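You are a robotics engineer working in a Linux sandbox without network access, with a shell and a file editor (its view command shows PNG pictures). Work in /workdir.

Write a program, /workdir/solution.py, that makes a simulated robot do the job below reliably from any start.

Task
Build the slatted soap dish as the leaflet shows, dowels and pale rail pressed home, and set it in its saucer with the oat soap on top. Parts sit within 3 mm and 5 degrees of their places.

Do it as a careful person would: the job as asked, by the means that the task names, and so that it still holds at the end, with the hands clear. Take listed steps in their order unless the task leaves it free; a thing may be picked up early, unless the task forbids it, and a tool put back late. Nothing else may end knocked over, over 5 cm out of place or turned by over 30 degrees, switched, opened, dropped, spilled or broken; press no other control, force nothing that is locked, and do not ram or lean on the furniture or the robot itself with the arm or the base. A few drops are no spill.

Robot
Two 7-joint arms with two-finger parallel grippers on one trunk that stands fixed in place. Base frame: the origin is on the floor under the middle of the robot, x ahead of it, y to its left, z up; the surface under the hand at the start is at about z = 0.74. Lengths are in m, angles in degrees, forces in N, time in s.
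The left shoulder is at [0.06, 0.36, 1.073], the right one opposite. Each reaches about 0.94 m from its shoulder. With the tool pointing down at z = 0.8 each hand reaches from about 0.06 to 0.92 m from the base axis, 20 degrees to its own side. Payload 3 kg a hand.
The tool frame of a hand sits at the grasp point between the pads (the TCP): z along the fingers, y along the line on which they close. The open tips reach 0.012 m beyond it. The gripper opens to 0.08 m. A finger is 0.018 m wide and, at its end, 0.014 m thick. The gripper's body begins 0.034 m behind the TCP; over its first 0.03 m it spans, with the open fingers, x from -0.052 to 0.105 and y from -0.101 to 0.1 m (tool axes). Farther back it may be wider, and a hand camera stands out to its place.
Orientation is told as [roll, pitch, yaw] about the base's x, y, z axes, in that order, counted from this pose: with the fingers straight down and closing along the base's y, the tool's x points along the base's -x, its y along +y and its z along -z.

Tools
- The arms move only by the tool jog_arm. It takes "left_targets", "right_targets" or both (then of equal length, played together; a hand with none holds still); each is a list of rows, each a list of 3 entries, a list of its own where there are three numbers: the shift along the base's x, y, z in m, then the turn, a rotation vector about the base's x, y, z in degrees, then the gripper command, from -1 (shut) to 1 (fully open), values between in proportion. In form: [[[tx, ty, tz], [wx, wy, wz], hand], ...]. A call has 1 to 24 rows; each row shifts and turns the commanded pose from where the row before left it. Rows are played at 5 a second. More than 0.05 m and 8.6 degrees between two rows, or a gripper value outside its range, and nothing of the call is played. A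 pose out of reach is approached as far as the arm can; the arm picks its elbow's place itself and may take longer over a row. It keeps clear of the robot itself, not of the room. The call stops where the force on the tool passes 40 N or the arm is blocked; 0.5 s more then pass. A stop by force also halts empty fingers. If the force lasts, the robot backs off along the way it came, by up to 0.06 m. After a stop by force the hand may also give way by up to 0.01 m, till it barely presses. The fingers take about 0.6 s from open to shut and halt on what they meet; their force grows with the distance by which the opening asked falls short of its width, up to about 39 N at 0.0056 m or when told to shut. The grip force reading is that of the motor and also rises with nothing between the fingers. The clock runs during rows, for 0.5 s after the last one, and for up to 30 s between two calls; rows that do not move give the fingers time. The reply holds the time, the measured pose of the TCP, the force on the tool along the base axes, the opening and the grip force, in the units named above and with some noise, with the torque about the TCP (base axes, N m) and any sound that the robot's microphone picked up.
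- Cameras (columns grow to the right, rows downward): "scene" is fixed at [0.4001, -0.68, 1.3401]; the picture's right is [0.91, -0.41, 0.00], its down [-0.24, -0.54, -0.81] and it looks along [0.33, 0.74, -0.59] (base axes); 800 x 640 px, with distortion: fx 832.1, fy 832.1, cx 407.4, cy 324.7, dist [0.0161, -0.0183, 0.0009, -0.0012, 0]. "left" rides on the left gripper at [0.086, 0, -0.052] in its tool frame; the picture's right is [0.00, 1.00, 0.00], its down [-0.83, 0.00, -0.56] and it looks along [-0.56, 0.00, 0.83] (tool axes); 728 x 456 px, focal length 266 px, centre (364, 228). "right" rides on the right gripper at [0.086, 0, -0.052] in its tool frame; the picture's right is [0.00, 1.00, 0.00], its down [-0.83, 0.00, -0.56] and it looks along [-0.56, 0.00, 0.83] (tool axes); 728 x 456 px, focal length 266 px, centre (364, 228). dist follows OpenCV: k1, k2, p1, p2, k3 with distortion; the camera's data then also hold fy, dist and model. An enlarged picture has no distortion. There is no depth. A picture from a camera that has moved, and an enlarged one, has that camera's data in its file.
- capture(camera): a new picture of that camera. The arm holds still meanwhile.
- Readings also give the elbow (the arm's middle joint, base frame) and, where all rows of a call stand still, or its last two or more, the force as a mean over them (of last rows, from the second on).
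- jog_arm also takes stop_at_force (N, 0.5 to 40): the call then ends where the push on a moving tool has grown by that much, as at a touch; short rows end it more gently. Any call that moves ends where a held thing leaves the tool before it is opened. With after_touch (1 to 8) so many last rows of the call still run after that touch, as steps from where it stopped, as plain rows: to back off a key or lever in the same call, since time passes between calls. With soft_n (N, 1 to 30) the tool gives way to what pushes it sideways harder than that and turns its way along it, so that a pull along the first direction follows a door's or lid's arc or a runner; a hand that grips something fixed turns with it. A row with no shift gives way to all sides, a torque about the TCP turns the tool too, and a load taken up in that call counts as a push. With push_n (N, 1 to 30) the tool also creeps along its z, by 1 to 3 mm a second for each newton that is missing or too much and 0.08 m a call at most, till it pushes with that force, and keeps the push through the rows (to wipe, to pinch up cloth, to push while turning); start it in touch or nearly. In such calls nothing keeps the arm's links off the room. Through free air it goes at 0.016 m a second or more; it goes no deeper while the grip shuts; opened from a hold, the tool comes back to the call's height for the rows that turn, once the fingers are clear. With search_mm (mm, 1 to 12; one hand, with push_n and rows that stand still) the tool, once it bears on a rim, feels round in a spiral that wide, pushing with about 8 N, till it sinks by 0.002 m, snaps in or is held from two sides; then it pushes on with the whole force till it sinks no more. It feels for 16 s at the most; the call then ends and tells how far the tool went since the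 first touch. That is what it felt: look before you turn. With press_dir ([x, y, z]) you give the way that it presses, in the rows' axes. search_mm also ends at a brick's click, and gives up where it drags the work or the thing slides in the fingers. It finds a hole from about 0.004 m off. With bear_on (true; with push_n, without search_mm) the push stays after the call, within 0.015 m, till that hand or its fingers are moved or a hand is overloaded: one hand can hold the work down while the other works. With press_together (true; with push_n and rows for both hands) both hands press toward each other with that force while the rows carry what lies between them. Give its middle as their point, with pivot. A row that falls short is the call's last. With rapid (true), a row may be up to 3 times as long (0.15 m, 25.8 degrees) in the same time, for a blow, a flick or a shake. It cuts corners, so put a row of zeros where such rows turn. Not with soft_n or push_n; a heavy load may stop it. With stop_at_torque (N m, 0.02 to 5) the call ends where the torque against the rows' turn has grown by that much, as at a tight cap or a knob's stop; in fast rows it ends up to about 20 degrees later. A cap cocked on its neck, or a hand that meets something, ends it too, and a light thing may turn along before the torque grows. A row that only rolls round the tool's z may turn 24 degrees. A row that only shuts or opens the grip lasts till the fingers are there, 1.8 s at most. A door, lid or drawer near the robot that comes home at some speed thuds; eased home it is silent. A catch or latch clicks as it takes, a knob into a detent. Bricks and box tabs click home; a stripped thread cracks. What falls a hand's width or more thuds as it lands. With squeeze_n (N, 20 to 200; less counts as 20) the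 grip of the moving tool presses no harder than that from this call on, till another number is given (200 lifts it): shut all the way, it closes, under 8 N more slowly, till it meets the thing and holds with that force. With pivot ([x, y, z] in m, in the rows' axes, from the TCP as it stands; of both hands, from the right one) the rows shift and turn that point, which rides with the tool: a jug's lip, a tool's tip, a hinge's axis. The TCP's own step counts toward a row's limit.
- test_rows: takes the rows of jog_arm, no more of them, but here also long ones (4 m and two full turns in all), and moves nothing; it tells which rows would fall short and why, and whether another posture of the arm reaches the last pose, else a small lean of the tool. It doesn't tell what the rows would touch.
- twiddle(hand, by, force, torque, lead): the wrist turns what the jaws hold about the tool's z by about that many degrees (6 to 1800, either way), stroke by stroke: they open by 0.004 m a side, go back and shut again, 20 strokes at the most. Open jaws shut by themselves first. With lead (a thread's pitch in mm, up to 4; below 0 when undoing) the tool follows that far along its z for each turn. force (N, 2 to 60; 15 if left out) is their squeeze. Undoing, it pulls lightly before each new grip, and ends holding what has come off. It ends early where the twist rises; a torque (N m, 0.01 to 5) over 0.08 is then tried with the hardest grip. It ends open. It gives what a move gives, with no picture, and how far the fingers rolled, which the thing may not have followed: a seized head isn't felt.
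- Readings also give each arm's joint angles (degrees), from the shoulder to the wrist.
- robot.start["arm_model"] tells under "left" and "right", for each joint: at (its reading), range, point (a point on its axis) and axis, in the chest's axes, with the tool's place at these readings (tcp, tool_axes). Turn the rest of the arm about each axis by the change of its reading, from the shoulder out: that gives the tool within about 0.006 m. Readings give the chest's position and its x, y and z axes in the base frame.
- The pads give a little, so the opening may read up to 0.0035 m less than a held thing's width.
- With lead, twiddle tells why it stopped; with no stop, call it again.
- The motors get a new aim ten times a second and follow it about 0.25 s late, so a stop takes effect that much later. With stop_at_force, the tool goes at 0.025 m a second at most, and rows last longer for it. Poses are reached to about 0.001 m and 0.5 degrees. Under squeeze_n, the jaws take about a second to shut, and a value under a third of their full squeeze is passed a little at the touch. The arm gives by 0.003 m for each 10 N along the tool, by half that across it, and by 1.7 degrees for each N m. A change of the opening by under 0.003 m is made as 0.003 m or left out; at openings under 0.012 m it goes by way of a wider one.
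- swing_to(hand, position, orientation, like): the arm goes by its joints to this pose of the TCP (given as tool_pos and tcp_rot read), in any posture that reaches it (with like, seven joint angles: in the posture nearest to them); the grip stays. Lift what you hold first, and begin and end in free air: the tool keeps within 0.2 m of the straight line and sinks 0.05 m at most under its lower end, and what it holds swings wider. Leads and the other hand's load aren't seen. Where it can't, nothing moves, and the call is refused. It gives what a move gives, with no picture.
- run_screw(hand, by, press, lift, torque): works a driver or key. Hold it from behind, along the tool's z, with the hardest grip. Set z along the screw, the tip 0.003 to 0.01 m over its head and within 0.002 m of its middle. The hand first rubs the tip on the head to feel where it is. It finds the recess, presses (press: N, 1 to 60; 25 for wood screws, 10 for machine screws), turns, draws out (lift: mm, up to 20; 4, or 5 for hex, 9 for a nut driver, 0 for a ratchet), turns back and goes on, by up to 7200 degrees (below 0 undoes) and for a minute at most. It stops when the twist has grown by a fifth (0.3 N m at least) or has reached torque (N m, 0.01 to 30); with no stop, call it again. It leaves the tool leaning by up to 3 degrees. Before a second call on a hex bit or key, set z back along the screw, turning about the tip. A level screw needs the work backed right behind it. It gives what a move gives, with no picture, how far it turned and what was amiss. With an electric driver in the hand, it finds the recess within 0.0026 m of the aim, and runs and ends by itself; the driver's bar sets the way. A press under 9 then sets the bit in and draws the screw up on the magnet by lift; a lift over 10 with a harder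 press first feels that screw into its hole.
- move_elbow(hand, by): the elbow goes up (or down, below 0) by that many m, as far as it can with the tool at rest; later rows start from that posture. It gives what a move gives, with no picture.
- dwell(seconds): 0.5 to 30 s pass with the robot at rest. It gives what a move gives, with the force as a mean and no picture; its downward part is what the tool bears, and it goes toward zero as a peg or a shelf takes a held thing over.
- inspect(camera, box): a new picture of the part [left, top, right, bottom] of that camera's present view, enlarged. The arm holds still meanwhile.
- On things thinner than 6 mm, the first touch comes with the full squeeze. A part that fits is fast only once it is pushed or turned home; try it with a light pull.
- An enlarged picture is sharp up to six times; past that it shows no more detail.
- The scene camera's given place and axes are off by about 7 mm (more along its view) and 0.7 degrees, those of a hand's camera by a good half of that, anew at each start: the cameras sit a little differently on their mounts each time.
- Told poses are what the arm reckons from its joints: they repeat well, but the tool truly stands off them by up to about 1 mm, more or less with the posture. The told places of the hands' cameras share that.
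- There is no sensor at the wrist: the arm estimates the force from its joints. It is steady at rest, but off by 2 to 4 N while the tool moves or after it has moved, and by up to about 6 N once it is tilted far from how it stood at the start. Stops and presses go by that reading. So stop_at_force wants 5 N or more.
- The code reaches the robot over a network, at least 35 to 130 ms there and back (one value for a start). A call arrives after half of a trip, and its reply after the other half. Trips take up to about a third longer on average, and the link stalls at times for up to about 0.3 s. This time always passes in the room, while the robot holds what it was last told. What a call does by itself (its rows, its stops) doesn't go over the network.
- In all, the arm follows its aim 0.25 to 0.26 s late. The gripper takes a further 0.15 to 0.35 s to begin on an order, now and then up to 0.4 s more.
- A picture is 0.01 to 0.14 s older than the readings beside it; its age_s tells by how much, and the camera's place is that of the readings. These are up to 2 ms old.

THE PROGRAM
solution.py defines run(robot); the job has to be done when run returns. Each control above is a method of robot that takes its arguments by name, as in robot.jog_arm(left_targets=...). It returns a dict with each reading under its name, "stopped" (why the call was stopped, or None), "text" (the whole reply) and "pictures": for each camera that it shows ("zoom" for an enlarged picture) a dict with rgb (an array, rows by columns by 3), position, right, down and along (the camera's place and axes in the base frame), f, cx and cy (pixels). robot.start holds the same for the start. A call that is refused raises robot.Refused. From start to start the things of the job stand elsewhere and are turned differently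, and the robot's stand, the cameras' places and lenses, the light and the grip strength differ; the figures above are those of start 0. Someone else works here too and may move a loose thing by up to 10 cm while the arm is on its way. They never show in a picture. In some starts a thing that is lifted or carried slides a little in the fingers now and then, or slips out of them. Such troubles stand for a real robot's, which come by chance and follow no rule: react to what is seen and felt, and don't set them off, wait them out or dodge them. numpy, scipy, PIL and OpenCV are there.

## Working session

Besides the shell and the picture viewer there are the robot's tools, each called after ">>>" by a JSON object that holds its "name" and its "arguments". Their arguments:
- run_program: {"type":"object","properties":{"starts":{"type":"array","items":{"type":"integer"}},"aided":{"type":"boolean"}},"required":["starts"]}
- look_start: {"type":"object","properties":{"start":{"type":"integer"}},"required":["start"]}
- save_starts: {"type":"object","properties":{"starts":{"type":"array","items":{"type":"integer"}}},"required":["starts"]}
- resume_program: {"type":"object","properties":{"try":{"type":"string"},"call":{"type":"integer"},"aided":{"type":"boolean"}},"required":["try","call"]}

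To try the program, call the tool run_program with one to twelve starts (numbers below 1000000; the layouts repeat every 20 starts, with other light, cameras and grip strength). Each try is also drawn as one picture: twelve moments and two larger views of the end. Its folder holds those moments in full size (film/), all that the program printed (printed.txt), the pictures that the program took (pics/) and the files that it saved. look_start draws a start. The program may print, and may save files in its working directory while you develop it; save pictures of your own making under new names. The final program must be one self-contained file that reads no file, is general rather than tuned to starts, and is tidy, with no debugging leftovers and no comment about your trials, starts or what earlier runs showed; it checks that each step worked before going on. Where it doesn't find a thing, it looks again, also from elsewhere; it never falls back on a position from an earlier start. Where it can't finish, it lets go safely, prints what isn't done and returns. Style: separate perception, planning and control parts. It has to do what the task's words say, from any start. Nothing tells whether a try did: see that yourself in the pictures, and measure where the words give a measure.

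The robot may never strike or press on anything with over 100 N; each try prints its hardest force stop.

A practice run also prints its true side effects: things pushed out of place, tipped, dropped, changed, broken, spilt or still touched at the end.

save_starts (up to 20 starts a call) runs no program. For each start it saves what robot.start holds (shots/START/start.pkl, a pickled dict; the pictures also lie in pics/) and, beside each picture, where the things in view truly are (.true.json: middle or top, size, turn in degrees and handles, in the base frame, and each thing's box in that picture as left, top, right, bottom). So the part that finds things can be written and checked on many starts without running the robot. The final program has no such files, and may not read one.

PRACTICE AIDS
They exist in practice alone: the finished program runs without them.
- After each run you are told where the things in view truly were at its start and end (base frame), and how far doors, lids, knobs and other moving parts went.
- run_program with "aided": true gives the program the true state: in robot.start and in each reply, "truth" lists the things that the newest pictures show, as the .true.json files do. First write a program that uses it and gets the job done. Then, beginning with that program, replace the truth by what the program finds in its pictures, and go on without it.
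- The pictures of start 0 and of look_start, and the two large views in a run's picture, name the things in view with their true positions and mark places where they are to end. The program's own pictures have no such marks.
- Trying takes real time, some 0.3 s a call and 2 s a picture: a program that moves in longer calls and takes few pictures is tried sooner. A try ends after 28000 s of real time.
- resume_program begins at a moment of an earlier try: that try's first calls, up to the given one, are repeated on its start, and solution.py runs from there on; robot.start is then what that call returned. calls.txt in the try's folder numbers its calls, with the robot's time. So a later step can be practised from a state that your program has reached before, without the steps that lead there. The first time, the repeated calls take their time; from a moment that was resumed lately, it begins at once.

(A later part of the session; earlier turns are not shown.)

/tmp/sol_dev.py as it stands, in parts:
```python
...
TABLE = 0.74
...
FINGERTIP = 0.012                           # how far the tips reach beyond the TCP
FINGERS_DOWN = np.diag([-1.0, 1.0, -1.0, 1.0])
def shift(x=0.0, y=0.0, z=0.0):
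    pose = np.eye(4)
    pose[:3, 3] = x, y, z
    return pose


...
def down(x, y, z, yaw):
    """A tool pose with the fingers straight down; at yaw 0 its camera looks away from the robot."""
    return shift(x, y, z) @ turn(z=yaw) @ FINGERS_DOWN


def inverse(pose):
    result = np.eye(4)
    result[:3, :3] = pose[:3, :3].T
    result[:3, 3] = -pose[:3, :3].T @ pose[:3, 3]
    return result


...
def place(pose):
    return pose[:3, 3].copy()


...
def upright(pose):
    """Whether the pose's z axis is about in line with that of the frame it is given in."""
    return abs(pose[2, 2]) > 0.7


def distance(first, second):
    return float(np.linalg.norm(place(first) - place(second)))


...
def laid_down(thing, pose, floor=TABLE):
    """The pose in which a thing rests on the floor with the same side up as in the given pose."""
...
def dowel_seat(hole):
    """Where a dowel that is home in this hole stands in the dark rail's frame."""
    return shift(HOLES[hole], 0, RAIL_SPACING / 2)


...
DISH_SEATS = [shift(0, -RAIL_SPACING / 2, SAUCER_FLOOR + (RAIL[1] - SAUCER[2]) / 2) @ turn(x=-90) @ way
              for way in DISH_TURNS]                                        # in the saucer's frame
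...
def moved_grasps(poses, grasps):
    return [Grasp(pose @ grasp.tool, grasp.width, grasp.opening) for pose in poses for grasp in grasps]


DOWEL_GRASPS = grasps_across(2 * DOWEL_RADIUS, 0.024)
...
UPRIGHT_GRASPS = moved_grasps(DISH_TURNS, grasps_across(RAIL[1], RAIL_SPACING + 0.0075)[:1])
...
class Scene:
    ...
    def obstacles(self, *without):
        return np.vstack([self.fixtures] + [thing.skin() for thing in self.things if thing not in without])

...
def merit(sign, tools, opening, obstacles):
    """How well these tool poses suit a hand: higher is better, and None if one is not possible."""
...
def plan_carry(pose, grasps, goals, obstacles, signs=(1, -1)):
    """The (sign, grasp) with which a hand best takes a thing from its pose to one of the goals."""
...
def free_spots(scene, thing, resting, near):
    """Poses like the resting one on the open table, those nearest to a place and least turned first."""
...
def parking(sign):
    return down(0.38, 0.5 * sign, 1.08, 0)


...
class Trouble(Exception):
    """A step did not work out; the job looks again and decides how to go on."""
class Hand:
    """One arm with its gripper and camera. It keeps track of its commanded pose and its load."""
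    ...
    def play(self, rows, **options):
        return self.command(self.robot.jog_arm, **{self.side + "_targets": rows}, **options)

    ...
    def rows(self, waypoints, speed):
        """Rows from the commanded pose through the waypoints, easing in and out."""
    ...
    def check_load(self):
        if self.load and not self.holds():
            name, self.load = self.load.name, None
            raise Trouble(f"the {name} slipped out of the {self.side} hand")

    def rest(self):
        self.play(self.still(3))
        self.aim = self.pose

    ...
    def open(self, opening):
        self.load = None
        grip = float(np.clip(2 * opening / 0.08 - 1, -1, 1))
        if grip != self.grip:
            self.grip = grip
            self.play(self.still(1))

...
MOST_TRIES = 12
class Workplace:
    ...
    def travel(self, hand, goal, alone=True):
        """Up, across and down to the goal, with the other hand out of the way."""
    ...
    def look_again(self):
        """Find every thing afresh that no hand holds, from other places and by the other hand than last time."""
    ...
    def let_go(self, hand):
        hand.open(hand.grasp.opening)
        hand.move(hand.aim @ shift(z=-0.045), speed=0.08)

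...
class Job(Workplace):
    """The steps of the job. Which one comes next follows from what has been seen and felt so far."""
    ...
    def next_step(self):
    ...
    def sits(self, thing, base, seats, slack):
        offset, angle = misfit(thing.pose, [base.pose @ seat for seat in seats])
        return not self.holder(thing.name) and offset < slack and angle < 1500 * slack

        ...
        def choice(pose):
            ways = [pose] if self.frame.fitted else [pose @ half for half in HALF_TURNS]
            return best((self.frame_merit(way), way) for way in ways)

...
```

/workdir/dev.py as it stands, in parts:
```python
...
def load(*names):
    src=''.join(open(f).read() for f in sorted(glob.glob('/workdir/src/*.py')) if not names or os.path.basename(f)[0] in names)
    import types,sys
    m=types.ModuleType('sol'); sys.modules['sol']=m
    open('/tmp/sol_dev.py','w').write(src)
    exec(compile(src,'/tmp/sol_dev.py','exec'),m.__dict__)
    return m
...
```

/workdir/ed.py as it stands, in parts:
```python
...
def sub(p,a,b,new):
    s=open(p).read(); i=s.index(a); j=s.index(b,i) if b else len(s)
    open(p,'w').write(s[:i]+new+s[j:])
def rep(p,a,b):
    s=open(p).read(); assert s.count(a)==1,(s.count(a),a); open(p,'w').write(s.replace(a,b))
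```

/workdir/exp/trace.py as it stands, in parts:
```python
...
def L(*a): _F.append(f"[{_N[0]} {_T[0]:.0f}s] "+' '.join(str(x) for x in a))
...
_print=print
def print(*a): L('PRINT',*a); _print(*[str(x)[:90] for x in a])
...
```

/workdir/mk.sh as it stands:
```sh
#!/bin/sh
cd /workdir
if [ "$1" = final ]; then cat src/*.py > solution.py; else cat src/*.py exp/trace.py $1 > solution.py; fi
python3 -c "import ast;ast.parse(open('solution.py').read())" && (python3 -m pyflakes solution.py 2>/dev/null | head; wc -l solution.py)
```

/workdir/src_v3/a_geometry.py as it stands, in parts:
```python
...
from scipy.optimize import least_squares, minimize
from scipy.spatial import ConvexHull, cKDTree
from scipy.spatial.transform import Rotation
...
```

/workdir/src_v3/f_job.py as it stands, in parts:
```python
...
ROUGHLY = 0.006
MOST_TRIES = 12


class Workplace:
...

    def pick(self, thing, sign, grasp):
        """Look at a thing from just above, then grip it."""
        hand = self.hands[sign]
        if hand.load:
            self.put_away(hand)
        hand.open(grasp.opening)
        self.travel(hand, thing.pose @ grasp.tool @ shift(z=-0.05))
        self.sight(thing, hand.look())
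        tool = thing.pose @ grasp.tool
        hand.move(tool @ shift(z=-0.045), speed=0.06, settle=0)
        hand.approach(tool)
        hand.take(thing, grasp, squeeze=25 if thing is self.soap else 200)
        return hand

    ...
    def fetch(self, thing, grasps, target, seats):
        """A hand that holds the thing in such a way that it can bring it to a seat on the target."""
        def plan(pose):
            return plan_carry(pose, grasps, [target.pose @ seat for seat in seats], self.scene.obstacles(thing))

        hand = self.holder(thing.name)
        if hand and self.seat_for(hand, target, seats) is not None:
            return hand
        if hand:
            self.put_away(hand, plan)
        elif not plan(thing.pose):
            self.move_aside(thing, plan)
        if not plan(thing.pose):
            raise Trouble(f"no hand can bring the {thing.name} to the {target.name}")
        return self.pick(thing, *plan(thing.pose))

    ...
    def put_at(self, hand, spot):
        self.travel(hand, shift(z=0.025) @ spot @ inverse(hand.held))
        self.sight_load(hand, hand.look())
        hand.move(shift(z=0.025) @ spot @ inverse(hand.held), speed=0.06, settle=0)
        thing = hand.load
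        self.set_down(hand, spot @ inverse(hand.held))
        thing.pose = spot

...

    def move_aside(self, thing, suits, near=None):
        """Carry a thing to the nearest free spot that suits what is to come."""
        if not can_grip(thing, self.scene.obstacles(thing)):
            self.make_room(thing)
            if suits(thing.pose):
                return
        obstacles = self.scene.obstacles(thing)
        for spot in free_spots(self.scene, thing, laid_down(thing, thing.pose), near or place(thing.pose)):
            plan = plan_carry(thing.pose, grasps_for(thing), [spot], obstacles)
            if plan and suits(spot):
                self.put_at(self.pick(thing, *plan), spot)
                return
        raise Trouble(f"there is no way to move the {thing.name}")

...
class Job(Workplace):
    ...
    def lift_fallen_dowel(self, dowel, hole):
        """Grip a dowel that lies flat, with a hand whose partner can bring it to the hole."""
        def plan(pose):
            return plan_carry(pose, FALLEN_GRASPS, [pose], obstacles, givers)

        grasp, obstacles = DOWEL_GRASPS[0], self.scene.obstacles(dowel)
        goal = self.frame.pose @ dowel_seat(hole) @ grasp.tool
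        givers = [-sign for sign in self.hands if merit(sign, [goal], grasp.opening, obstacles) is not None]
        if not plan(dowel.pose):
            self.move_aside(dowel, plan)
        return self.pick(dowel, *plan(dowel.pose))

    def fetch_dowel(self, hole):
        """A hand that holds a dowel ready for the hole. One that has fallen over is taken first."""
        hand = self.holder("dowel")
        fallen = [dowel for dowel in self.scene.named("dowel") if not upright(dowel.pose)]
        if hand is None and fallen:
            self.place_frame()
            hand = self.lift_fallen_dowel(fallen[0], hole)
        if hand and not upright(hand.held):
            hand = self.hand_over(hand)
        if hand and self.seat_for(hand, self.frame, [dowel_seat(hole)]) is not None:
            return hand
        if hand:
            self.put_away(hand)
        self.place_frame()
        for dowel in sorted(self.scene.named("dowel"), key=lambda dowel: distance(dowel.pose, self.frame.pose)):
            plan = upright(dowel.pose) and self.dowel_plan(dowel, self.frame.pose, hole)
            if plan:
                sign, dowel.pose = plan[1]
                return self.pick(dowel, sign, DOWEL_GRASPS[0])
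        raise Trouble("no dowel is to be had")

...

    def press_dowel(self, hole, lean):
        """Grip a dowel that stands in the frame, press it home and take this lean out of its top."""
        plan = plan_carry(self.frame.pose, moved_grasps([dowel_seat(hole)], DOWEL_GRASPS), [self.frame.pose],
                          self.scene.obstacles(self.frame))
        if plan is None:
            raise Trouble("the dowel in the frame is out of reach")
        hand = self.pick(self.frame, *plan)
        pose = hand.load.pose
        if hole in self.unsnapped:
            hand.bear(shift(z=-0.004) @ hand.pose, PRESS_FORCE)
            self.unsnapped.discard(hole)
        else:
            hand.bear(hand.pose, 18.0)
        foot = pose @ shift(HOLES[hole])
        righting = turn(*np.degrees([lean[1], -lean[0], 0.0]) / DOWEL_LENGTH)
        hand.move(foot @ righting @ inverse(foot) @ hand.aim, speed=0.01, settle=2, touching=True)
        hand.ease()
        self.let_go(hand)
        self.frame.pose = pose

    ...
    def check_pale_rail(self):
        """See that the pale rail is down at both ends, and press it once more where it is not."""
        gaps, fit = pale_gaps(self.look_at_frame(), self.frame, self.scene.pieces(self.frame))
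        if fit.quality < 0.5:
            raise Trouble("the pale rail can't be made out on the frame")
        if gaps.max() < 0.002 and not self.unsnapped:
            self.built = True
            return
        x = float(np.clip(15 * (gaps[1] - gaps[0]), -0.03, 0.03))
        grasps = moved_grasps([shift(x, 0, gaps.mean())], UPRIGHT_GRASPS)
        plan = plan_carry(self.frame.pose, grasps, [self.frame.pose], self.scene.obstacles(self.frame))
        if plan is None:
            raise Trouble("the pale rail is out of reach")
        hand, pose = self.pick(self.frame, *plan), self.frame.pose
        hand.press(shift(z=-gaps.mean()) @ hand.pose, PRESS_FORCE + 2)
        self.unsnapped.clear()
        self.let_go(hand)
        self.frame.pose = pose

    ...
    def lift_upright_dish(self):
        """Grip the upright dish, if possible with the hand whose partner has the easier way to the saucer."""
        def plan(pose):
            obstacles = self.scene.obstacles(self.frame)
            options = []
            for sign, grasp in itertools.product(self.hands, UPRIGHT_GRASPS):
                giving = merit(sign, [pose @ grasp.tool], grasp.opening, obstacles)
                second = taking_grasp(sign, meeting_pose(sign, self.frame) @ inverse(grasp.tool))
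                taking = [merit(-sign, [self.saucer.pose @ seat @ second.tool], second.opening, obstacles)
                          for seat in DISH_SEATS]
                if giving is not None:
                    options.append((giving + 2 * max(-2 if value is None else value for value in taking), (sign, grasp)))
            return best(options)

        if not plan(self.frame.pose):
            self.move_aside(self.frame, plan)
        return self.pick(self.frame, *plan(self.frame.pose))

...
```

```bash
cd /workdir && cat ed.py && cat > t.py <<'EOF'
from ed import *
# pick takes a plan that may be empty
rep(F,'''    def pick(self, thing, sign, grasp):
        """Look at a thing from just above, then grip it."""
        hand = self.hands[sign]
''','''    def pick(self, thing, plan):
        """Look at a thing from just above, then grip it as the plan, a (sign, grasp) pair, says."""
        if plan is None:
            raise Trouble(f"no hand can grip the {thing.name} as is needed")
        hand, grasp = self.hands[plan[0]], plan[1]
''')
rep(F,'''        if not plan(thing.pose):
            raise Trouble(f"no hand can bring the {thing.name} to the {target.name}")
        return self.pick(thing, *plan(thing.pose))
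''','''        return self.pick(thing, plan(thing.pose))
''')
rep(F,'self.put_at(self.pick(thing, *plan), spot)','self.put_at(self.pick(thing, plan), spot)')
rep(F,'return self.pick(dowel, *plan(dowel.pose))','return self.pick(dowel, plan(dowel.pose))')
rep(F,'return self.pick(dowel, sign, DOWEL_GRASPS[0])','return self.pick(dowel, (sign, DOWEL_GRASPS[0]))')
rep(F,'''        plan = plan_carry(self.frame.pose, moved_grasps([dowel_seat(hole)], DOWEL_GRASPS), [self.frame.pose],
                          self.scene.obstacles(self.frame))
        if plan is None:
            raise Trouble("the dowel in the frame is out of reach")
        hand = self.pick(self.frame, *plan)
        pose = hand.load.pose
''','''        hand, pose = self.grip_frame(moved_grasps([dowel_seat(hole)], DOWEL_GRASPS))
''')
rep(F,'''        grasps = moved_grasps([shift(x, 0, gaps.mean())], UPRIGHT_GRASPS)
        plan = plan_carry(self.frame.pose, grasps, [self.frame.pose], self.scene.obstacles(self.frame))
        if plan is None:
            raise Trouble("the pale rail is out of reach")
        hand, pose = self.pick(self.frame, *plan), self.frame.pose
''','''        hand, pose = self.grip_frame(moved_grasps([shift(x, 0, gaps.mean())], UPRIGHT_GRASPS))
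''')
rep(F,'''    def press_dowel(self, hole, lean):
''','''    def grip_frame(self, grasps):
        """Grip the frame where it stands. Gives the hand and the frame's pose."""
        plan = plan_carry(self.frame.pose, grasps, [self.frame.pose], self.scene.obstacles(self.frame))
        return self.pick(self.frame, plan), self.frame.pose

    def press_dowel(self, hole, lean):
''')
rep(F,'return self.pick(self.frame, *plan(self.frame.pose))','return self.pick(self.frame, plan(self.frame.pose))')
rep(F,'''                taking = [merit(-sign, [self.saucer.pose @ seat @ second.tool], second.opening, obstacles)
                          for seat in DISH_SEATS]
                if giving is not None:
                    options.append((giving + 2 * max(-2 if value is None else value for value in taking), (sign, grasp)))
''','''                takings = [merit(-sign, [self.saucer.pose @ seat @ second.tool], second.opening, obstacles)
                           for seat in DISH_SEATS]
                taking = max(-2 if value is None else value for value in takings)
                if giving is not None:
                    options.append((giving + 2 * taking, (sign, grasp)))
''')
EOF
python3 t.py && sed -n '/# ---- the whole/,$p' src/f_job.py
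```

```text
A,B,C,D,E_,F=['/workdir/src/'+n for n in ('a_geometry.py','b_view.py','c_find.py','d_plan.py','e_control.py','f_job.py')]
def sub(p,a,b,new):
    s=open(p).read(); i=s.index(a); j=s.index(b,i) if b else len(s)
    open(p,'w').write(s[:i]+new+s[j:])
def rep(p,a,b):
    s=open(p).read(); assert s.count(a)==1,(s.count(a),a); open(p,'w').write(s.replace(a,b))
    # ---- the whole

    def work(self):
        """Take step after step. Gives the title of the step that could not be done, or None."""
        tries, in_doubt = Counter(), False
        while self.next_step():
            title, step = self.next_step()
            tries[title] += 1
            if tries[title] > MOST_TRIES:
                return title
            try:
                if in_doubt and self.scene:
                    self.look_again()
                else:
                    step()
                in_doubt = False
            except Trouble as trouble:
                print(f"{title}: {trouble}")
                in_doubt, self.measured = True, False
        return None

    def withdraw(self):
        """Put down what is still held and take both hands clear."""
        for hand in self.hands.values():
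            for _ in range(3):
                try:
                    if hand.load:
                        self.put_away(hand)
                    self.travel(hand, parking(hand.sign), alone=False)
                    break
                except Trouble as trouble:
                    print(f"withdraw: {trouble}")


def run(robot):
    job = Job(robot)
    undone = job.work()
    job.withdraw()
    print(f"Not done from this step on: {undone}." if undone else "The dish is built and lies in its saucer with the soap.")
```

```bash
cd /workdir && cat > t.py <<'EOF'
import glob,re
n=0
for d in sorted(glob.glob('runs/02[67]_start*')):
    T=open(d+'/trace.txt').read().split('\n')
    last=None
    for i,l in enumerate(T):
        if 'take ' in l: last=l
        if '  press' in l and last and 'dowel' in last and 'S' not in l:
            n+=1
            print(d[5:],l[:150])
            for k in T[i-4:i+8]:
                if 'in hand' in k or 'locate' in k: print('     ',k[:130])
print(n)
EOF
python3 t.py | head -90
```

```text
026_start25 [116 204s]   press 10.1:-0(0.2,0.3) 8.9:4(0.1,0.3) 9.1:8(0.5,1.0) 9.0:10(0.5,0.8) 9.0:12(0.3,0.6)
      [108 194s]   in hand dowel v 21 [-0.3  0.2 25.3] d [-0.7 -0.3  0.1  0.1 -0.4  0. ] q 1.0 seen 0.84
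      [108 194s]   locate dark rail v 21 [0.4138 0.0033 0.7475] 158.2 d [ 3.  -1.4  0.3] q 0.89 seen 0.95
      [110 196s]   in hand dowel v 22 [-0.3  0.3 25.2] d [ 0.   0.1 -0.   0.1  0.1  0. ] q 0.89 seen 0.84
      [110 196s]   locate dark rail v 22 [0.4136 0.0035 0.7475] 158.2 d [-0.2  0.2 -0. ] q 0.91 seen 0.77
      [121 212s]   in hand dowel v 23 [-0.4  0.3 25.1] d [-0.1 -0.  -0.1 -0.   0.  -0. ] q 1.0 seen 0.84
      [121 212s]   locate dark rail v 23 [0.4115 0.0041 0.7475] 158.1 d [-2.1  0.7 -0. ] q 0.84 seen 0.88
      [121 212s]   locate dark rail v 23 [0.4115 0.0041 0.7475] 158.1 d [-2.1  0.7 -0. ] q 0.84 seen 0.88
      [123 214s]   in hand dowel v 24 [-0.4  0.4 25.2] d [ 0.1  0.1  0.   0.1 -0.1  0. ] q 0.97 seen 0.84
      [123 214s]   locate dark rail v 24 [0.4128 0.0035 0.7475] 158.2 d [ 1.3 -0.6  0. ] q 0.94 seen 0.78
026_start27 [208 307s]   press 10.0:0(-0.3,0.1) 8.5:3(-0.2,-0.1) 7.7:5(-0.1,-0.0) 6.9:7(0.0,-0.3) 6.5:9(0.3,-0.7) 5.8:11(0.2,-0.4)
      [197 295s]   in hand dowel v 31 [-0.1 -0.2 34.4] d [-0.2 -0.1 -0.  -0.  -0.   0. ] q 0.99 seen 0.73
      [197 295s]   locate dark rail v 31 [ 0.4912 -0.1687  0.7475] -34.1 d [-0.1  0.1  0.1] q 1.0 seen 0.91
      [199 297s]   in hand dowel v 32 [ 0.2  0.1 34.4] d [ 0.3  0.3 -0.  -0.   0.1  0. ] q 1.0 seen 0.73
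      [199 297s]   locate dark rail v 32 [ 0.4915 -0.1687  0.7475] -34.1 d [0.4 0.  0. ] q 0.99 seen 0.99
      [213 312s]   locate dark rail v 33 [ 0.4912 -0.1685  0.7475] -33.6 d [-0.4  0.2  0.5] q 0.97 seen 1.49
      [235 342s]   locate dark rail v 34 [ 0.4921 -0.168   0.7475] -33.7 d [ 1.   0.5 -0.1] q 0.9 seen 5.26
026_start29 [174 257s]   press 10.1:-1(-0.2,0.4) 8.9:2(-0.1,0.2) 8.9:7(-0.3,0.1) 8.9:12(-0.3,0.0)
      [164 246s]   in hand dowel v 27 [ 0.2  0.4 24. ] d [ 0.3  0.   0.2  0.  -0.1  0. ] q 1.0 seen 0.83
      [164 246s]   locate dark rail v 27 [0.4023 0.1528 0.7475] -82.6 d [ 0.6  0.1 -0.5] q 0.95 seen 0.85
      [166 248s]   in hand dowel v 28 [-0.5  0.6 23.8] d [-0.6  0.2 -0.2 -0.1  0.  -0. ] q 1.0 seen 0.83
      [166 248s]   locate dark rail v 28 [0.4023 0.1526 0.7475] -82.6 d [-0.  -0.2  0. ] q 0.85 seen 0.81
      [179 265s]   in hand dowel v 29 [-1.8  0.5 24.4] d [-1.3 -0.1  0.7 -0.  -1.1 -0. ] q 1.0 seen 0.83
      [179 265s]   locate dark rail v 29 [0.4015 0.1543 0.7475] -82.3 d [-0.8  1.6  0.3] q 0.9 seen 0.87
      [181 267s]   in hand dowel v 30 [-2.2  0.6 24.4] d [-0.4  0.1  0.  -0.1 -0.2 -0. ] q 1.0 seen 0.83
      [181 267s]   locate dark rail v 30 [0.4016 0.1541 0.7475] -82.1 d [ 0.1 -0.2  0.2] q 0.86 seen 0.78
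      [196 284s]   in hand dowel v 31 [-2.6  0.2 24.3] d [-0.4 -0.4  1.  -0.  -1.2 -0. ] q 0.98 seen 0.81
      [196 284s]   locate dark rail v 31 [0.4016 0.1559 0.7475] -82.8 d [-0.   1.8 -0.7] q 0.94 seen 0.85
026_start29 [191 277s]   press 9.8:-1(0.3,0.0) 8.1:0(0.3,-0.3) 8.0:6(0.6,-0.4) 8.0:11(0.4,-0.2)
      [179 265s]   in hand dowel v 29 [-1.8  0.5 24.4] d [-1.3 -0.1  0.7 -0.  -1.1 -0. ] q 1.0 seen 0.83
      [179 265s]   locate dark rail v 29 [0.4015 0.1543 0.7475] -82.3 d [-0.8  1.6  0.3] q 0.9 seen 0.87
      [181 267s]   in hand dowel v 30 [-2.2  0.6 24.4] d [-0.4  0.1  0.  -0.1 -0.2 -0. ] q 1.0 seen 0.83
      [181 267s]   locate dark rail v 30 [0.4016 0.1541 0.7475] -82.1 d [ 0.1 -0.2  0.2] q 0.86 seen 0.78
      [196 284s]   in hand dowel v 31 [-2.6  0.2 24.3] d [-0.4 -0.4  1.  -0.  -1.2 -0. ] q 0.98 seen 0.81
      [196 284s]   locate dark rail v 31 [0.4016 0.1559 0.7475] -82.8 d [-0.   1.8 -0.7] q 0.94 seen 0.85
      [198 286s]   in hand dowel v 32 [-3.3  0.6 24.5] d [-0.7  0.3  0.2 -0.1 -0.4 -0. ] q 1.0 seen 0.81
      [198 286s]   locate dark rail v 32 [0.4018 0.1557 0.7475] -82.8 d [ 0.2 -0.2 -0. ] q 0.83 seen 0.76
      [198 286s]   locate dark rail v 32 [0.4018 0.1557 0.7475] -82.8 d [ 0.2 -0.2 -0. ] q 0.83 seen 0.76
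026_start29 [204 293s]   press 10.3:-1(0.2,0.1) 7.8:-1(0.1,0.1) 7.5:4(0.4,0.0) 7.5:13(0.3,-0.1)
      [196 284s]   locate dark rail v 31 [0.4016 0.1559 0.7475] -82.8 d [-0.   1.8 -0.7] q 0.94 seen 0.85
      [198 286s]   in hand dowel v 32 [-3.3  0.6 24.5] d [-0.7  0.3  0.2 -0.1 -0.4 -0. ] q 1.0 seen 0.81
      [198 286s]   locate dark rail v 32 [0.4018 0.1557 0.7475] -82.8 d [ 0.2 -0.2 -0. ] q 0.83 seen 0.76
      [198 286s]   locate dark rail v 32 [0.4018 0.1557 0.7475] -82.8 d [ 0.2 -0.2 -0. ] q 0.83 seen 0.76
026_start29 [233 348s]   press 10.4:-0(0.1,-0.1) 7.9:-1(-0.1,0.2) 6.6:2(-0.0,0.2) 5.4:3(-0.0,0.0) 4.5:8(0.6,-0.2) 3.7:9(0.6,-0.5) 3.6:10(0.5,-0.4) 3.1:12(0.6,-0.3
      [222 336s]   in hand dowel v 37 [-3.7  0.5 24.1] d [-0.4 -0.1  1.1  0.  -1.3  0. ] q 0.99 seen 0.81
      [222 336s]   locate dark rail v 37 [0.4021 0.1567 0.7475] -82.9 d [ 0.3  1.1 -0.1] q 0.94 seen 0.91
      [224 338s]   in hand dowel v 38 [-4.6  0.5 24.4] d [-0.9 -0.   0.3 -0.  -0.6 -0. ] q 1.0 seen 0.81
      [224 338s]   locate dark rail v 38 [0.4019 0.1565 0.7475] -83.0 d [-0.2 -0.2 -0.1] q 0.86 seen 0.76
      [238 353s]   locate dark rail v 39 [0.4023 0.1572 0.7475] -83.1 d [ 0.4  0.7 -0.1] q 0.91 seen 1.45
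      [254 372s]   locate dowel v 40 [0.5697 0.2436 0.783 ] -75.1 d [-1.5 -0.4 -0.1] q 0.99 seen 0.67
027_start39 [216 338s]   press 10.6:-1(0.2,-0.3) 8.8:0(0.4,-0.3) 8.7:4(0.6,-0.4) 8.7:10(0.7,-0.4) 8.7:12(0.7,-0.3)
      [208 329s]   in hand dowel v 35 [ 0.3  0.4 24.7] d [-0.6  1.  -0.  -0.1 -0.2  0. ] q 0.96 seen 0.83
      [208 329s]   locate dark rail v 35 [0.5071 0.1375 0.7475] -100.3 d [ 0.3 -0.4 -0.8] q 0.98 seen 0.95
      [210 331s]   in hand dowel v 36 [ 0.1  0.3 24.7] d [-0.1 -0.1 -0.  -0.1  0.   0. ] q 0.98 seen 0.83
      [210 331s]   locate dark rail v 36 [0.5069 0.138  0.7475] -100.0 d [-0.2  0.5  0.3] q 0.86 seen 0.73
      [221 346s]   in hand dowel v 37 [ 2.8  0.  23.9] d [ 2.6 -0.3 -0.5 -0.1  1.5  0. ] q 0.97 seen 0.84
      [221 346s]   locate dark rail v 37 [0.5076 0.1373 0.7475] -102.3 d [ 0.7 -0.7 -2.3] q 0.99 seen 0.89
      [223 348s]   in hand dowel v 38 [ 3.2  0.4 24. ] d [ 0.5  0.4  0.  -0.1  0.2  0. ] q 1.0 seen 0.84
      [223 348s]   locate dark rail v 38 [0.5078 0.1374 0.7475] -102.3 d [ 0.2  0.  -0. ] q 0.87 seen 0.95
      [225 350s]   in hand dowel v 39 [ 2.8  0.4 23.7] d [-0.5 -0.1 -0.3 -0.   0.2  0. ] q 1.0 seen 0.84
      [225 350s]   locate dark rail v 39 [0.5077 0.1373 0.7475] -102.1 d [-0.  -0.1  0.2] q 0.84 seen 0.71
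      [225 350s]   locate dark rail v 39 [0.5077 0.1373 0.7475] -102.1 d [-0.  -0.1  0.2] q 0.84 seen 0.71
7
```

```bash
cd /workdir && cat > t.py <<'EOF'
from ed import *
sub(F,'    # ---- the whole\n',None,'''    # ---- the whole

    def work(self):
        """Take step after step until the job is done or one step has been tried too often."""
        tries, in_doubt = Counter(), False
        while self.next_step():
            title, step = self.next_step()
            tries[title] += 1
            if tries[title] > MOST_TRIES:
                return
            try:
                if in_doubt and self.scene:
                    self.look_again()
                else:
                    step()
                in_doubt = False
            except MISHAPS as mishap:
                print(f"{title}: {mishap}")
                in_doubt, self.measured = True, False

    def withdraw(self):
        """Put down what is still held and take both hands clear."""
        for hand in self.hands.values():
            for unload in (self.put_away, self.put_away, self.lower_by_feel, self.lower_by_feel):
                try:
                    if hand.load:
                        unload(hand)
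                    self.travel(hand, parking(hand.sign), alone=False)
                    break
                except MISHAPS as mishap:
                    print(f"withdraw: {mishap}")

    def undone(self):
        """The parts of the job that have not been seen to be done."""
        laid = self.built and self.sits(self.frame, self.saucer, DISH_SEATS, self.slack)
        parts = {"pressing the dowels into the dark rail": self.pale_seat is not None,
                 "pressing the pale rail onto the dowels": self.built,
                 "setting the dish in its saucer": laid,
                 "laying the soap on the dish": self.next_step() is None}
        return [part for part, done in parts.items() if not done]


def run(robot):
    job = Job(robot)
    job.work()
    job.withdraw()
    undone = job.undone()
    print(f"Not done: {', '.join(undone)}." if undone else "The dish is built and lies in its saucer with the soap.")
''')
rep(F,'''    def move_aside(self, thing, suits, near=None):
''','''    def lower_by_feel(self, hand):
        """The last resort for a load: go down over the open table until it touches, and let go."""
        spot = next(free_spots(self.scene, hand.load, laid_down(hand.load, FINGERS_DOWN @ hand.held), (0.5, 0.0)),
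                    hand.load.pose)
        tool = down(*place(spot)[:2], TABLE + FINGERTIP, 0)
        self.travel(hand, shift(z=0.12) @ tool)
        hand.play(hand.rows([tool], 0.05), stop_at_force=6)
        hand.rest()
        self.let_go(hand)

    def move_aside(self, thing, suits, near=None):
''')
rep(F,'MOST_TRIES = 12\n','''MOST_TRIES = 12
MISHAPS = (Trouble, ValueError, QhullError)     # the last two come from a fit that breaks down
''')
rep(A,'from scipy.spatial import ConvexHull, cKDTree','from scipy.spatial import ConvexHull, QhullError, cKDTree')
EOF
python3 t.py && python3 -c "import scipy;print(scipy.__version__);from scipy.spatial import QhullError" && ./mk.sh && awk 'length>120{print FILENAME": "FNR": "length}' src/*.py
```

```text
1.16.1
1803 solution.py
```

```bash
cd /workdir && cat > t.py <<'EOF'
from ed import *
sub(F,'    def lower_by_feel(self, hand):','    def move_aside(','''    def lower_by_feel(self, hand):
        """The last resort for a load: go down over the open table until it touches, and let go."""
        resting = laid_down(hand.load, FINGERS_DOWN @ hand.held)
        spot = next(free_spots(self.scene, hand.load, resting, (0.5, 0.0)), shift(0.5) @ resting)
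        tool = spot @ inverse(hand.held)
        self.travel(hand, shift(z=0.06) @ tool)
        hand.play(hand.rows([tool], 0.05), stop_at_force=6)
        hand.rest()
        self.let_go(hand)

''')
EOF
python3 t.py
cat > exp/fault2.py <<'EOF'

# ---- fault injection: the upright dish slips out at the start of the lift, on the way, or at the meeting
import random
_CNT=Counter(); _RNG=[None]; _WHEN=[None]
_mv=Hand.move
def _fmove(h,*w,**k):
    if _RNG[0] is None:
        _RNG[0]=random.Random(str(h.robot.start['left_tool_pos'])+str(h.robot.start['pictures']['left']['position']))
        _WHEN[0]=_RNG[0].choice([0,0,0,1,1,2])
    if h.load and h.load.name=='dark rail' and 'pale rail' in h.load.fitted and upright(h.held) and distance(h.aim,w[-1])>0.015:
        n=_CNT['moves']; _CNT['moves']+=1
        if n==_WHEN[0]:
            g=2*(h.opening+0.012)/0.08-1
            rows=h.rows(list(w),k.get('speed',0.22))[:20]
            a=_RNG[0].randrange(0,len(rows)) if n else 0
            rows=rows[:a+4]
            rows=[[r[0],r[1],g if i>=a else r[2]] for i,r in enumerate(rows)]+[[[0,0,0],[0,0,0],g]]*2
            h.play(rows); h.rest(); h.rest()
            L('FAULT',n,a,place(h.pose)); _print('FAULT',n,a,place(h.pose))
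            h.check_load()
    return _mv(h,*w,**k)
Hand.move=_fmove
EOF
./mk.sh exp/fault2.py
```

```text
1825 solution.py
```

>>> {"name": "run_program", "arguments": {"starts": [40,41,42,43,44,45,46,47], "aided": true}}

```text
start 40: the program ran to its end; ended at 713 s after 463 calls; force stops 0; side effects: none; picture: runs/028_start40/film.png
truly, at the start (base frame, m): drip saucer middle [0.709, -0.082, 0.746], turned -97.0 degrees; dark rail middle [0.507, -0.008, 0.747], turned 131.0 degrees; oat soap middle [0.706, -0.255, 0.753], turned 127.0 degrees; slat dowel middle [0.605, 0.112, 0.783], turned 103.0 degrees; slat dowel middle [0.613, 0.073, 0.783], turned 103.0 degrees; slat dowel middle [0.644, 0.121, 0.783], turned 103.0 degrees; slat dowel middle [0.652, 0.082, 0.783], turned 103.0 degrees; slat dowel middle [0.683, 0.13, 0.783], turned 103.0 degrees; slat dowel middle [0.692, 0.091, 0.783], turned 103.0 degrees; pale rail middle [0.571, -0.235, 0.747], turned 12.0 degrees; dowel block middle [0.648, 0.102, 0.752], turned -77.0 degrees; rose lip balm middle [0.555, -0.482, 0.776], turned -125.0 degrees; honey lip balm middle [0.605, -0.482, 0.776], turned -25.0 degrees; honey lip balm middle [0.655, -0.482, 0.776], turned -100.0 degrees; mint lip balm middle [0.555, -0.528, 0.776], turned -75.0 degrees; mint lip balm middle [0.605, -0.528, 0.776], turned -150.0 degrees
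truly, at the end (base frame, m): drip saucer middle [0.709, -0.082, 0.746], turned -97.0 degrees; dark rail middle [0.746, -0.086, 0.758], turned -97.0 degrees; oat soap middle [0.71, -0.081, 0.775], turned 83.0 degrees; slat dowel middle [0.714, -0.052, 0.757], turned -96.0 degrees; slat dowel middle [0.716, -0.033, 0.757], turned -96.0 degrees; slat dowel middle [0.709, -0.091, 0.757], turned -96.0 degrees; slat dowel middle [0.711, -0.072, 0.757], turned -96.0 degrees; slat dowel middle [0.705, -0.13, 0.757], turned -96.0 degrees; slat dowel middle [0.707, -0.11, 0.757], turned -96.0 degrees; pale rail middle [0.674, -0.077, 0.758], turned -97.0 degrees; rose lip balm middle [0.555, -0.482, 0.776], turned -125.0 degrees; mint lip balm middle [0.555, -0.528, 0.776], turned -75.0 degrees; honey lip balm middle [0.605, -0.482, 0.776], turned -25.0 degrees; mint lip balm middle [0.605, -0.528, 0.776], turned -150.0 degrees; pouring block middle [0.605, -0.505, 0.75], turned -90.0 degrees; honey lip balm middle [0.655, -0.482, 0.776], turned -100.0 degrees
FAULT 1 4 [0.4817 0.126  0.9438]
lay the dish in the saucer: the dark rail slipped out of the left hand
The dish is built and lies in its saucer with the soap.

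start 41: the program ran to its end; ended at 646 s after 401 calls; force stops 0; side effects: none; picture: runs/028_start41/film.png
truly, at the start (base frame, m): drip saucer middle [0.68, -0.033, 0.746], turned -170.0 degrees; dark rail middle [0.511, -0.206, 0.747], turned 69.0 degrees; oat soap middle [0.702, -0.198, 0.753], turned 144.0 degrees; slat dowel middle [0.479, 0.008, 0.783], turned 80.0 degrees; slat dowel middle [0.472, -0.032, 0.783], turned 80.0 degrees; slat dowel middle [0.518, 0.0, 0.783], turned 80.0 degrees; slat dowel middle [0.511, -0.039, 0.783], turned 80.0 degrees; slat dowel middle [0.558, -0.007, 0.783], turned 80.0 degrees; slat dowel middle [0.55, -0.046, 0.783], turned 80.0 degrees; pale rail middle [0.63, -0.321, 0.747], turned 140.0 degrees; rose lip balm middle [0.555, -0.432, 0.776], turned -125.0 degrees; honey lip balm middle [0.605, -0.432, 0.776], turned -25.0 degrees; mint lip balm middle [0.555, -0.478, 0.776], turned -75.0 degrees; honey lip balm middle [0.655, -0.432, 0.776], turned -100.0 degrees; mint lip balm middle [0.605, -0.478, 0.776], turned -150.0 degrees; pouring block middle [0.605, -0.455, 0.75], turned -90.0 degrees
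truly, at the end (base frame, m): drip saucer middle [0.68, -0.033, 0.746], turned -170.0 degrees; dark rail middle [0.674, 0.003, 0.757], turned 10.0 degrees; oat soap middle [0.681, -0.032, 0.775], turned -169.0 degrees; slat dowel middle [0.633, -0.042, 0.757], turned 10.0 degrees; slat dowel middle [0.69, -0.031, 0.757], turned 11.0 degrees; slat dowel middle [0.652, -0.039, 0.757], turned 11.0 degrees; slat dowel middle [0.709, -0.028, 0.757], turned 11.0 degrees; slat dowel middle [0.671, -0.035, 0.757], turned 11.0 degrees; slat dowel middle [0.729, -0.024, 0.757], turned 11.0 degrees; pale rail middle [0.687, -0.069, 0.757], turned 10.0 degrees; mint lip balm middle [0.555, -0.478, 0.776], turned -75.0 degrees; rose lip balm middle [0.555, -0.432, 0.776], turned -125.0 degrees; mint lip balm middle [0.605, -0.478, 0.776], turned -150.0 degrees; honey lip balm middle [0.605, -0.432, 0.776], turned -25.0 degrees; pouring block middle [0.605, -0.455, 0.75], turned -90.0 degrees; rose lip balm middle [0.655, -0.478, 0.776], turned -50.0 degrees
FAULT 1 2 [ 0.502  -0.1788  0.8708]
lay the dish in the saucer: the dark rail slipped out of the right hand
The dish is built and lies in its saucer with the soap.

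start 42: the program ran to its end; ended at 694 s after 393 calls; force stops 0; side effects: none; picture: runs/028_start42/film.png
truly, at the start (base frame, m): drip saucer middle [0.638, -0.077, 0.746], turned -85.0 degrees; dark rail middle [0.455, -0.052, 0.747], turned -107.0 degrees; oat soap middle [0.51, -0.198, 0.753], turned -67.0 degrees; slat dowel middle [0.581, 0.155, 0.783], turned 80.0 degrees; slat dowel middle [0.574, 0.115, 0.783], turned 80.0 degrees; slat dowel middle [0.621, 0.148, 0.783], turned 80.0 degrees; slat dowel middle [0.614, 0.108, 0.783], turned 80.0 degrees; slat dowel middle [0.66, 0.14, 0.783], turned 80.0 degrees; slat dowel middle [0.653, 0.101, 0.783], turned 80.0 degrees; pale rail middle [0.614, -0.362, 0.747], turned 10.0 degrees; honey lip balm middle [0.605, -0.432, 0.776], turned -25.0 degrees; honey lip balm middle [0.655, -0.432, 0.776], turned -100.0 degrees; rose lip balm middle [0.555, -0.432, 0.776], turned -125.0 degrees; pouring block middle [0.605, -0.455, 0.75], turned -90.0 degrees; mint lip balm middle [0.605, -0.478, 0.776], turned -150.0 degrees; dowel block middle [0.617, 0.128, 0.752], turned -100.0 degrees
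truly, at the end (base frame, m): drip saucer middle [0.638, -0.077, 0.746], turned -85.0 degrees; dark rail middle [0.675, -0.074, 0.757], turned 95.0 degrees; oat soap middle [0.639, -0.077, 0.775], turned -86.0 degrees; slat dowel middle [0.637, -0.067, 0.757], turned -85.0 degrees; slat dowel middle [0.634, -0.028, 0.757], turned -85.0 degrees; slat dowel middle [0.641, -0.106, 0.757], turned -85.0 degrees; slat dowel middle [0.636, -0.048, 0.757], turned -85.0 degrees; slat dowel middle [0.642, -0.125, 0.757], turned -85.0 degrees; slat dowel middle [0.639, -0.087, 0.757], turned -85.0 degrees; pale rail middle [0.602, -0.08, 0.757], turned -85.0 degrees; mint lip balm middle [0.555, -0.478, 0.776], turned -75.0 degrees; rose lip balm middle [0.555, -0.432, 0.776], turned -125.0 degrees; mint lip balm middle [0.605, -0.478, 0.776], turned -150.0 degrees; honey lip balm middle [0.605, -0.432, 0.776], turned -25.0 degrees; pouring block middle [0.605, -0.455, 0.75], turned -90.0 degrees; rose lip balm middle [0.655, -0.478, 0.776], turned -50.0 degrees
arrange the rails: the pale rail is not where it was
FAULT 1 13 [0.4792 0.1285 0.9454]
lay the dish in the saucer: the dark rail slipped out of the left hand
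lay the dish in the saucer: the dark rail is not to be seen
The dish is built and lies in its saucer with the soap.

start 43: the program ran to its end; ended at 619 s after 388 calls; force stops 0; side effects: none; picture: runs/028_start43/film.png
truly, at the start (base frame, m): drip saucer middle [0.676, -0.01, 0.746], turned -92.0 degrees; dark rail middle [0.541, 0.035, 0.747], turned -131.0 degrees; oat soap middle [0.69, -0.275, 0.753], turned -103.0 degrees; slat dowel middle [0.569, 0.242, 0.783], turned 68.0 degrees; slat dowel middle [0.554, 0.204, 0.783], turned 68.0 degrees; slat dowel middle [0.607, 0.226, 0.783], turned 68.0 degrees; slat dowel middle [0.591, 0.189, 0.783], turned 68.0 degrees; slat dowel middle [0.644, 0.211, 0.783], turned 68.0 degrees; slat dowel middle [0.629, 0.174, 0.783], turned 68.0 degrees; pale rail middle [0.558, -0.216, 0.747], turned -14.0 degrees; dowel block middle [0.599, 0.208, 0.752], turned -112.0 degrees; honey lip balm middle [0.605, -0.382, 0.776], turned -25.0 degrees; rose lip balm middle [0.555, -0.382, 0.776], turned -125.0 degrees; honey lip balm middle [0.655, -0.382, 0.776], turned -100.0 degrees; mint lip balm middle [0.605, -0.428, 0.776], turned -150.0 degrees; pouring block middle [0.605, -0.405, 0.75], turned -90.0 degrees
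truly, at the end (base frame, m): drip saucer middle [0.676, -0.01, 0.746], turned -92.0 degrees; dark rail middle [0.713, -0.012, 0.757], turned 88.0 degrees; oat soap middle [0.676, -0.01, 0.775], turned -91.0 degrees; slat dowel middle [0.675, -0.059, 0.757], turned -92.0 degrees; slat dowel middle [0.677, -0.001, 0.757], turned -92.0 degrees; slat dowel middle [0.676, -0.02, 0.757], turned -91.0 degrees; slat dowel middle [0.678, 0.038, 0.757], turned -91.0 degrees; slat dowel middle [0.676, -0.04, 0.757], turned -92.0 degrees; slat dowel middle [0.677, 0.019, 0.757], turned -91.0 degrees; pale rail middle [0.64, -0.01, 0.757], turned -92.0 degrees; mint lip balm middle [0.555, -0.428, 0.776], turned -75.0 degrees; rose lip balm middle [0.555, -0.382, 0.776], turned -125.0 degrees; mint lip balm middle [0.605, -0.428, 0.776], turned -150.0 degrees; honey lip balm middle [0.605, -0.382, 0.776], turned -25.0 degrees; pouring block middle [0.605, -0.405, 0.75], turned -90.0 degrees; display stand middle [0.625, -0.59, 0.766], turned -90.0 degrees
FAULT 0 0 [0.5402 0.0347 0.8503]
lay the dish in the saucer: the dark rail slipped out of the left hand
The dish is built and lies in its saucer with the soap.

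start 44: the program ran to its end; ended at 602 s after 368 calls; force stops 0; side effects: none; picture: runs/028_start44/film.png
truly, at the start (base frame, m): drip saucer middle [0.683, -0.033, 0.746], turned -78.0 degrees; dark rail middle [0.494, -0.02, 0.747], turned 2.0 degrees; oat soap middle [0.561, -0.157, 0.753], turned 92.0 degrees; slat dowel middle [0.66, 0.189, 0.783], turned 67.0 degrees; slat dowel middle [0.645, 0.152, 0.783], turned 67.0 degrees; slat dowel middle [0.697, 0.174, 0.783], turned 67.0 degrees; slat dowel middle [0.681, 0.137, 0.783], turned 67.0 degrees; slat dowel middle [0.734, 0.158, 0.783], turned 67.0 degrees; slat dowel middle [0.718, 0.121, 0.783], turned 67.0 degrees; pale rail middle [0.488, -0.304, 0.747], turned 9.0 degrees; dowel block middle [0.689, 0.155, 0.752], turned -113.0 degrees; rose lip balm middle [0.555, -0.432, 0.776], turned -125.0 degrees; honey lip balm middle [0.605, -0.432, 0.776], turned -25.0 degrees; honey lip balm middle [0.655, -0.432, 0.776], turned -100.0 degrees; mint lip balm middle [0.555, -0.478, 0.776], turned -75.0 degrees; mint lip balm middle [0.605, -0.478, 0.776], turned -150.0 degrees
truly, at the end (base frame, m): drip saucer middle [0.683, -0.033, 0.746], turned -78.0 degrees; dark rail middle [0.719, -0.026, 0.758], turned -79.0 degrees; oat soap middle [0.683, -0.033, 0.775], turned 101.0 degrees; slat dowel middle [0.685, -0.043, 0.757], turned -79.0 degrees; slat dowel middle [0.673, 0.015, 0.758], turned -79.0 degrees; slat dowel middle [0.688, -0.062, 0.757], turned -79.0 degrees; slat dowel middle [0.677, -0.005, 0.757], turned -79.0 degrees; slat dowel middle [0.692, -0.081, 0.757], turned -79.0 degrees; slat dowel middle [0.681, -0.024, 0.757], turned -79.0 degrees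; pale rail middle [0.647, -0.04, 0.758], turned -79.0 degrees; mint lip balm middle [0.555, -0.478, 0.776], turned -75.0 degrees; rose lip balm middle [0.555, -0.432, 0.776], turned -125.0 degrees; mint lip balm middle [0.605, -0.478, 0.776], turned -150.0 degrees; honey lip balm middle [0.605, -0.432, 0.776], turned -25.0 degrees; pouring block middle [0.605, -0.455, 0.75], turned -90.0 degrees; rose lip balm middle [0.655, -0.478, 0.776], turned -50.0 degrees
FAULT 1 5 [0.4797 0.1317 0.9495]
lay the dish in the saucer: the dark rail slipped out of the left hand
The dish is built and lies in its saucer with the soap.

start 45: the program ran to its end; ended at 698 s after 396 calls; force stops 0; side effects: none; picture: runs/028_start45/film.png
truly, at the start (base frame, m): drip saucer middle [0.587, -0.054, 0.746], turned 39.0 degrees; dark rail middle [0.411, 0.005, 0.747], turned -22.0 degrees; oat soap middle [0.601, -0.26, 0.753], turned -122.0 degrees; slat dowel middle [0.397, 0.122, 0.783], turned 91.0 degrees; slat dowel middle [0.398, 0.082, 0.783], turned 91.0 degrees; slat dowel middle [0.437, 0.123, 0.783], turned 91.0 degrees; slat dowel middle [0.438, 0.083, 0.783], turned 91.0 degrees; slat dowel middle [0.477, 0.123, 0.783], turned 91.0 degrees; slat dowel middle [0.478, 0.083, 0.783], turned 91.0 degrees; pale rail middle [0.408, -0.17, 0.747], turned 40.0 degrees; honey lip balm middle [0.555, -0.382, 0.776], turned -25.0 degrees; honey lip balm middle [0.605, -0.382, 0.776], turned -100.0 degrees; dowel block middle [0.437, 0.103, 0.752], turned -89.0 degrees; rose lip balm middle [0.505, -0.382, 0.776], turned -125.0 degrees; mint lip balm middle [0.555, -0.428, 0.776], turned -150.0 degrees; rose lip balm middle [0.605, -0.428, 0.776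], turned -50.0 degrees
truly, at the end (base frame, m): drip saucer middle [0.587, -0.054, 0.746], turned 39.0 degrees; dark rail middle [0.611, -0.084, 0.758], turned 39.0 degrees; oat soap middle [0.588, -0.055, 0.775], turned -141.0 degrees; slat dowel middle [0.595, -0.049, 0.757], turned -140.0 degrees; slat dowel middle [0.55, -0.086, 0.757], turned -141.0 degrees; slat dowel middle [0.61, -0.037, 0.757], turned -139.0 degrees; slat dowel middle [0.565, -0.074, 0.757], turned -140.0 degrees; slat dowel middle [0.625, -0.024, 0.757], turned -140.0 degrees; slat dowel middle [0.58, -0.062, 0.757], turned -140.0 degrees; pale rail middle [0.564, -0.027, 0.758], turned -141.0 degrees; mint lip balm middle [0.505, -0.428, 0.776], turned -75.0 degrees; rose lip balm middle [0.505, -0.382, 0.776], turned -125.0 degrees; mint lip balm middle [0.555, -0.428, 0.776], turned -150.0 degrees; honey lip balm middle [0.555, -0.382, 0.776], turned -25.0 degrees; pouring block middle [0.555, -0.405, 0.75], turned -90.0 degrees; rose lip balm middle [0.605, -0.428, 0.776], turned -50.0 degrees
FAULT 0 0 [0.4138 0.0113 0.895 ]
lay the dish in the saucer: the dark rail slipped out of the left hand
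lay the soap on the dish: the soap is not where it was
The dish is built and lies in its saucer with the soap.

start 46: the program ran to its end; ended at 548 s after 340 calls; force stops 0; side effects: none; picture: runs/028_start46/film.png
truly, at the start (base frame, m): drip saucer middle [0.447, -0.187, 0.746], turned -100.0 degrees; dark rail middle [0.433, 0.216, 0.747], turned 58.0 degrees; oat soap middle [0.654, -0.067, 0.753], turned -66.0 degrees; slat dowel middle [0.585, 0.198, 0.783], turned 72.0 degrees; slat dowel middle [0.573, 0.16, 0.783], turned 72.0 degrees; slat dowel middle [0.623, 0.186, 0.783], turned 72.0 degrees; slat dowel middle [0.611, 0.148, 0.783], turned 72.0 degrees; slat dowel middle [0.661, 0.174, 0.783], turned 72.0 degrees; slat dowel middle [0.649, 0.136, 0.783], turned 72.0 degrees; pale rail middle [0.496, 0.052, 0.747], turned -148.0 degrees; rose lip balm middle [0.505, -0.332, 0.776], turned -125.0 degrees; honey lip balm middle [0.555, -0.332, 0.776], turned -25.0 degrees; mint lip balm middle [0.505, -0.378, 0.776], turned -75.0 degrees; honey lip balm middle [0.605, -0.332, 0.776], turned -100.0 degrees; dowel block middle [0.617, 0.167, 0.752], turned -108.0 degrees; mint lip balm middle [0.555, -0.378, 0.776], turned -150.0 degrees
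truly, at the end (base frame, m): drip saucer middle [0.447, -0.187, 0.746], turned -100.0 degrees; dark rail middle [0.484, -0.193, 0.758], turned -100.0 degrees; oat soap middle [0.447, -0.187, 0.776], turned -99.0 degrees; slat dowel middle [0.453, -0.158, 0.758], turned -100.0 degrees; slat dowel middle [0.456, -0.139, 0.758], turned -100.0 degrees; slat dowel middle [0.446, -0.197, 0.758], turned -99.0 degrees; slat dowel middle [0.45, -0.177, 0.758], turned -100.0 degrees; slat dowel middle [0.44, -0.235, 0.758], turned -100.0 degrees; slat dowel middle [0.443, -0.216, 0.758], turned -100.0 degrees; pale rail middle [0.412, -0.181, 0.758], turned 80.0 degrees; mint lip balm middle [0.505, -0.378, 0.776], turned -75.0 degrees; rose lip balm middle [0.505, -0.332, 0.776], turned -125.0 degrees; mint lip balm middle [0.555, -0.378, 0.776], turned -150.0 degrees; display stand middle [0.575, -0.54, 0.766], turned -90.0 degrees; honey lip balm middle [0.555, -0.332, 0.776], turned -25.0 degrees; rose lip balm middle [0.605, -0.378, 0.776], turned -50.0 degrees
FAULT 1 3 [0.4477 0.1917 0.861 ]
lay the dish in the saucer: the dark rail slipped out of the left hand
The dish is built and lies in its saucer with the soap.

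start 47: the program ran to its end; ended at 618 s after 376 calls; force stops 0; side effects: none; picture: runs/028_start47/film.png
truly, at the start (base frame, m): drip saucer middle [0.623, 0.001, 0.746], turned 105.0 degrees; dark rail middle [0.488, -0.166, 0.747], turned -34.0 degrees; oat soap middle [0.707, -0.212, 0.753], turned -71.0 degrees; slat dowel middle [0.607, 0.193, 0.783], turned 103.0 degrees; slat dowel middle [0.617, 0.154, 0.783], turned 103.0 degrees; slat dowel middle [0.646, 0.202, 0.783], turned 103.0 degrees; slat dowel middle [0.655, 0.163, 0.783], turned 103.0 degrees; slat dowel middle [0.685, 0.211, 0.783], turned 103.0 degrees; slat dowel middle [0.694, 0.172, 0.783], turned 103.0 degrees; pale rail middle [0.623, -0.275, 0.747], turned 96.0 degrees; honey lip balm middle [0.605, -0.382, 0.776], turned -25.0 degrees; rose lip balm middle [0.555, -0.382, 0.776], turned -125.0 degrees; honey lip balm middle [0.655, -0.382, 0.776], turned -100.0 degrees; mint lip balm middle [0.605, -0.428, 0.776], turned -150.0 degrees; mint lip balm middle [0.555, -0.428, 0.776], turned -75.0 degrees; rose lip balm middle [0.655, -0.428, 0.776], turned -50.0 degrees
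truly, at the end (base frame, m): drip saucer middle [0.623, 0.001, 0.746], turned 105.0 degrees; dark rail middle [0.657, 0.011, 0.757], turned 105.0 degrees; oat soap middle [0.623, 0.002, 0.775], turned -76.0 degrees; slat dowel middle [0.619, 0.011, 0.757], turned -74.0 degrees; slat dowel middle [0.609, 0.048, 0.757], turned -75.0 degrees; slat dowel middle [0.629, -0.027, 0.757], turned -74.0 degrees; slat dowel middle [0.614, 0.03, 0.757], turned -75.0 degrees; slat dowel middle [0.634, -0.046, 0.757], turned -74.0 degrees; slat dowel middle [0.624, -0.008, 0.757], turned -75.0 degrees; pale rail middle [0.586, -0.008, 0.757], turned 105.0 degrees; mint lip balm middle [0.555, -0.428, 0.776], turned -75.0 degrees; rose lip balm middle [0.555, -0.382, 0.776], turned -125.0 degrees; mint lip balm middle [0.605, -0.428, 0.776], turned -150.0 degrees; honey lip balm middle [0.605, -0.382, 0.776], turned -25.0 degrees; pouring block middle [0.605, -0.405, 0.75], turned -90.0 degrees; display stand middle [0.625, -0.59, 0.766], turned -90.0 degrees
FAULT 1 19 [ 0.4828 -0.1426  0.9173]
lay the dish in the saucer: the dark rail slipped out of the right hand
The dish is built and lies in its saucer with the soap.
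```

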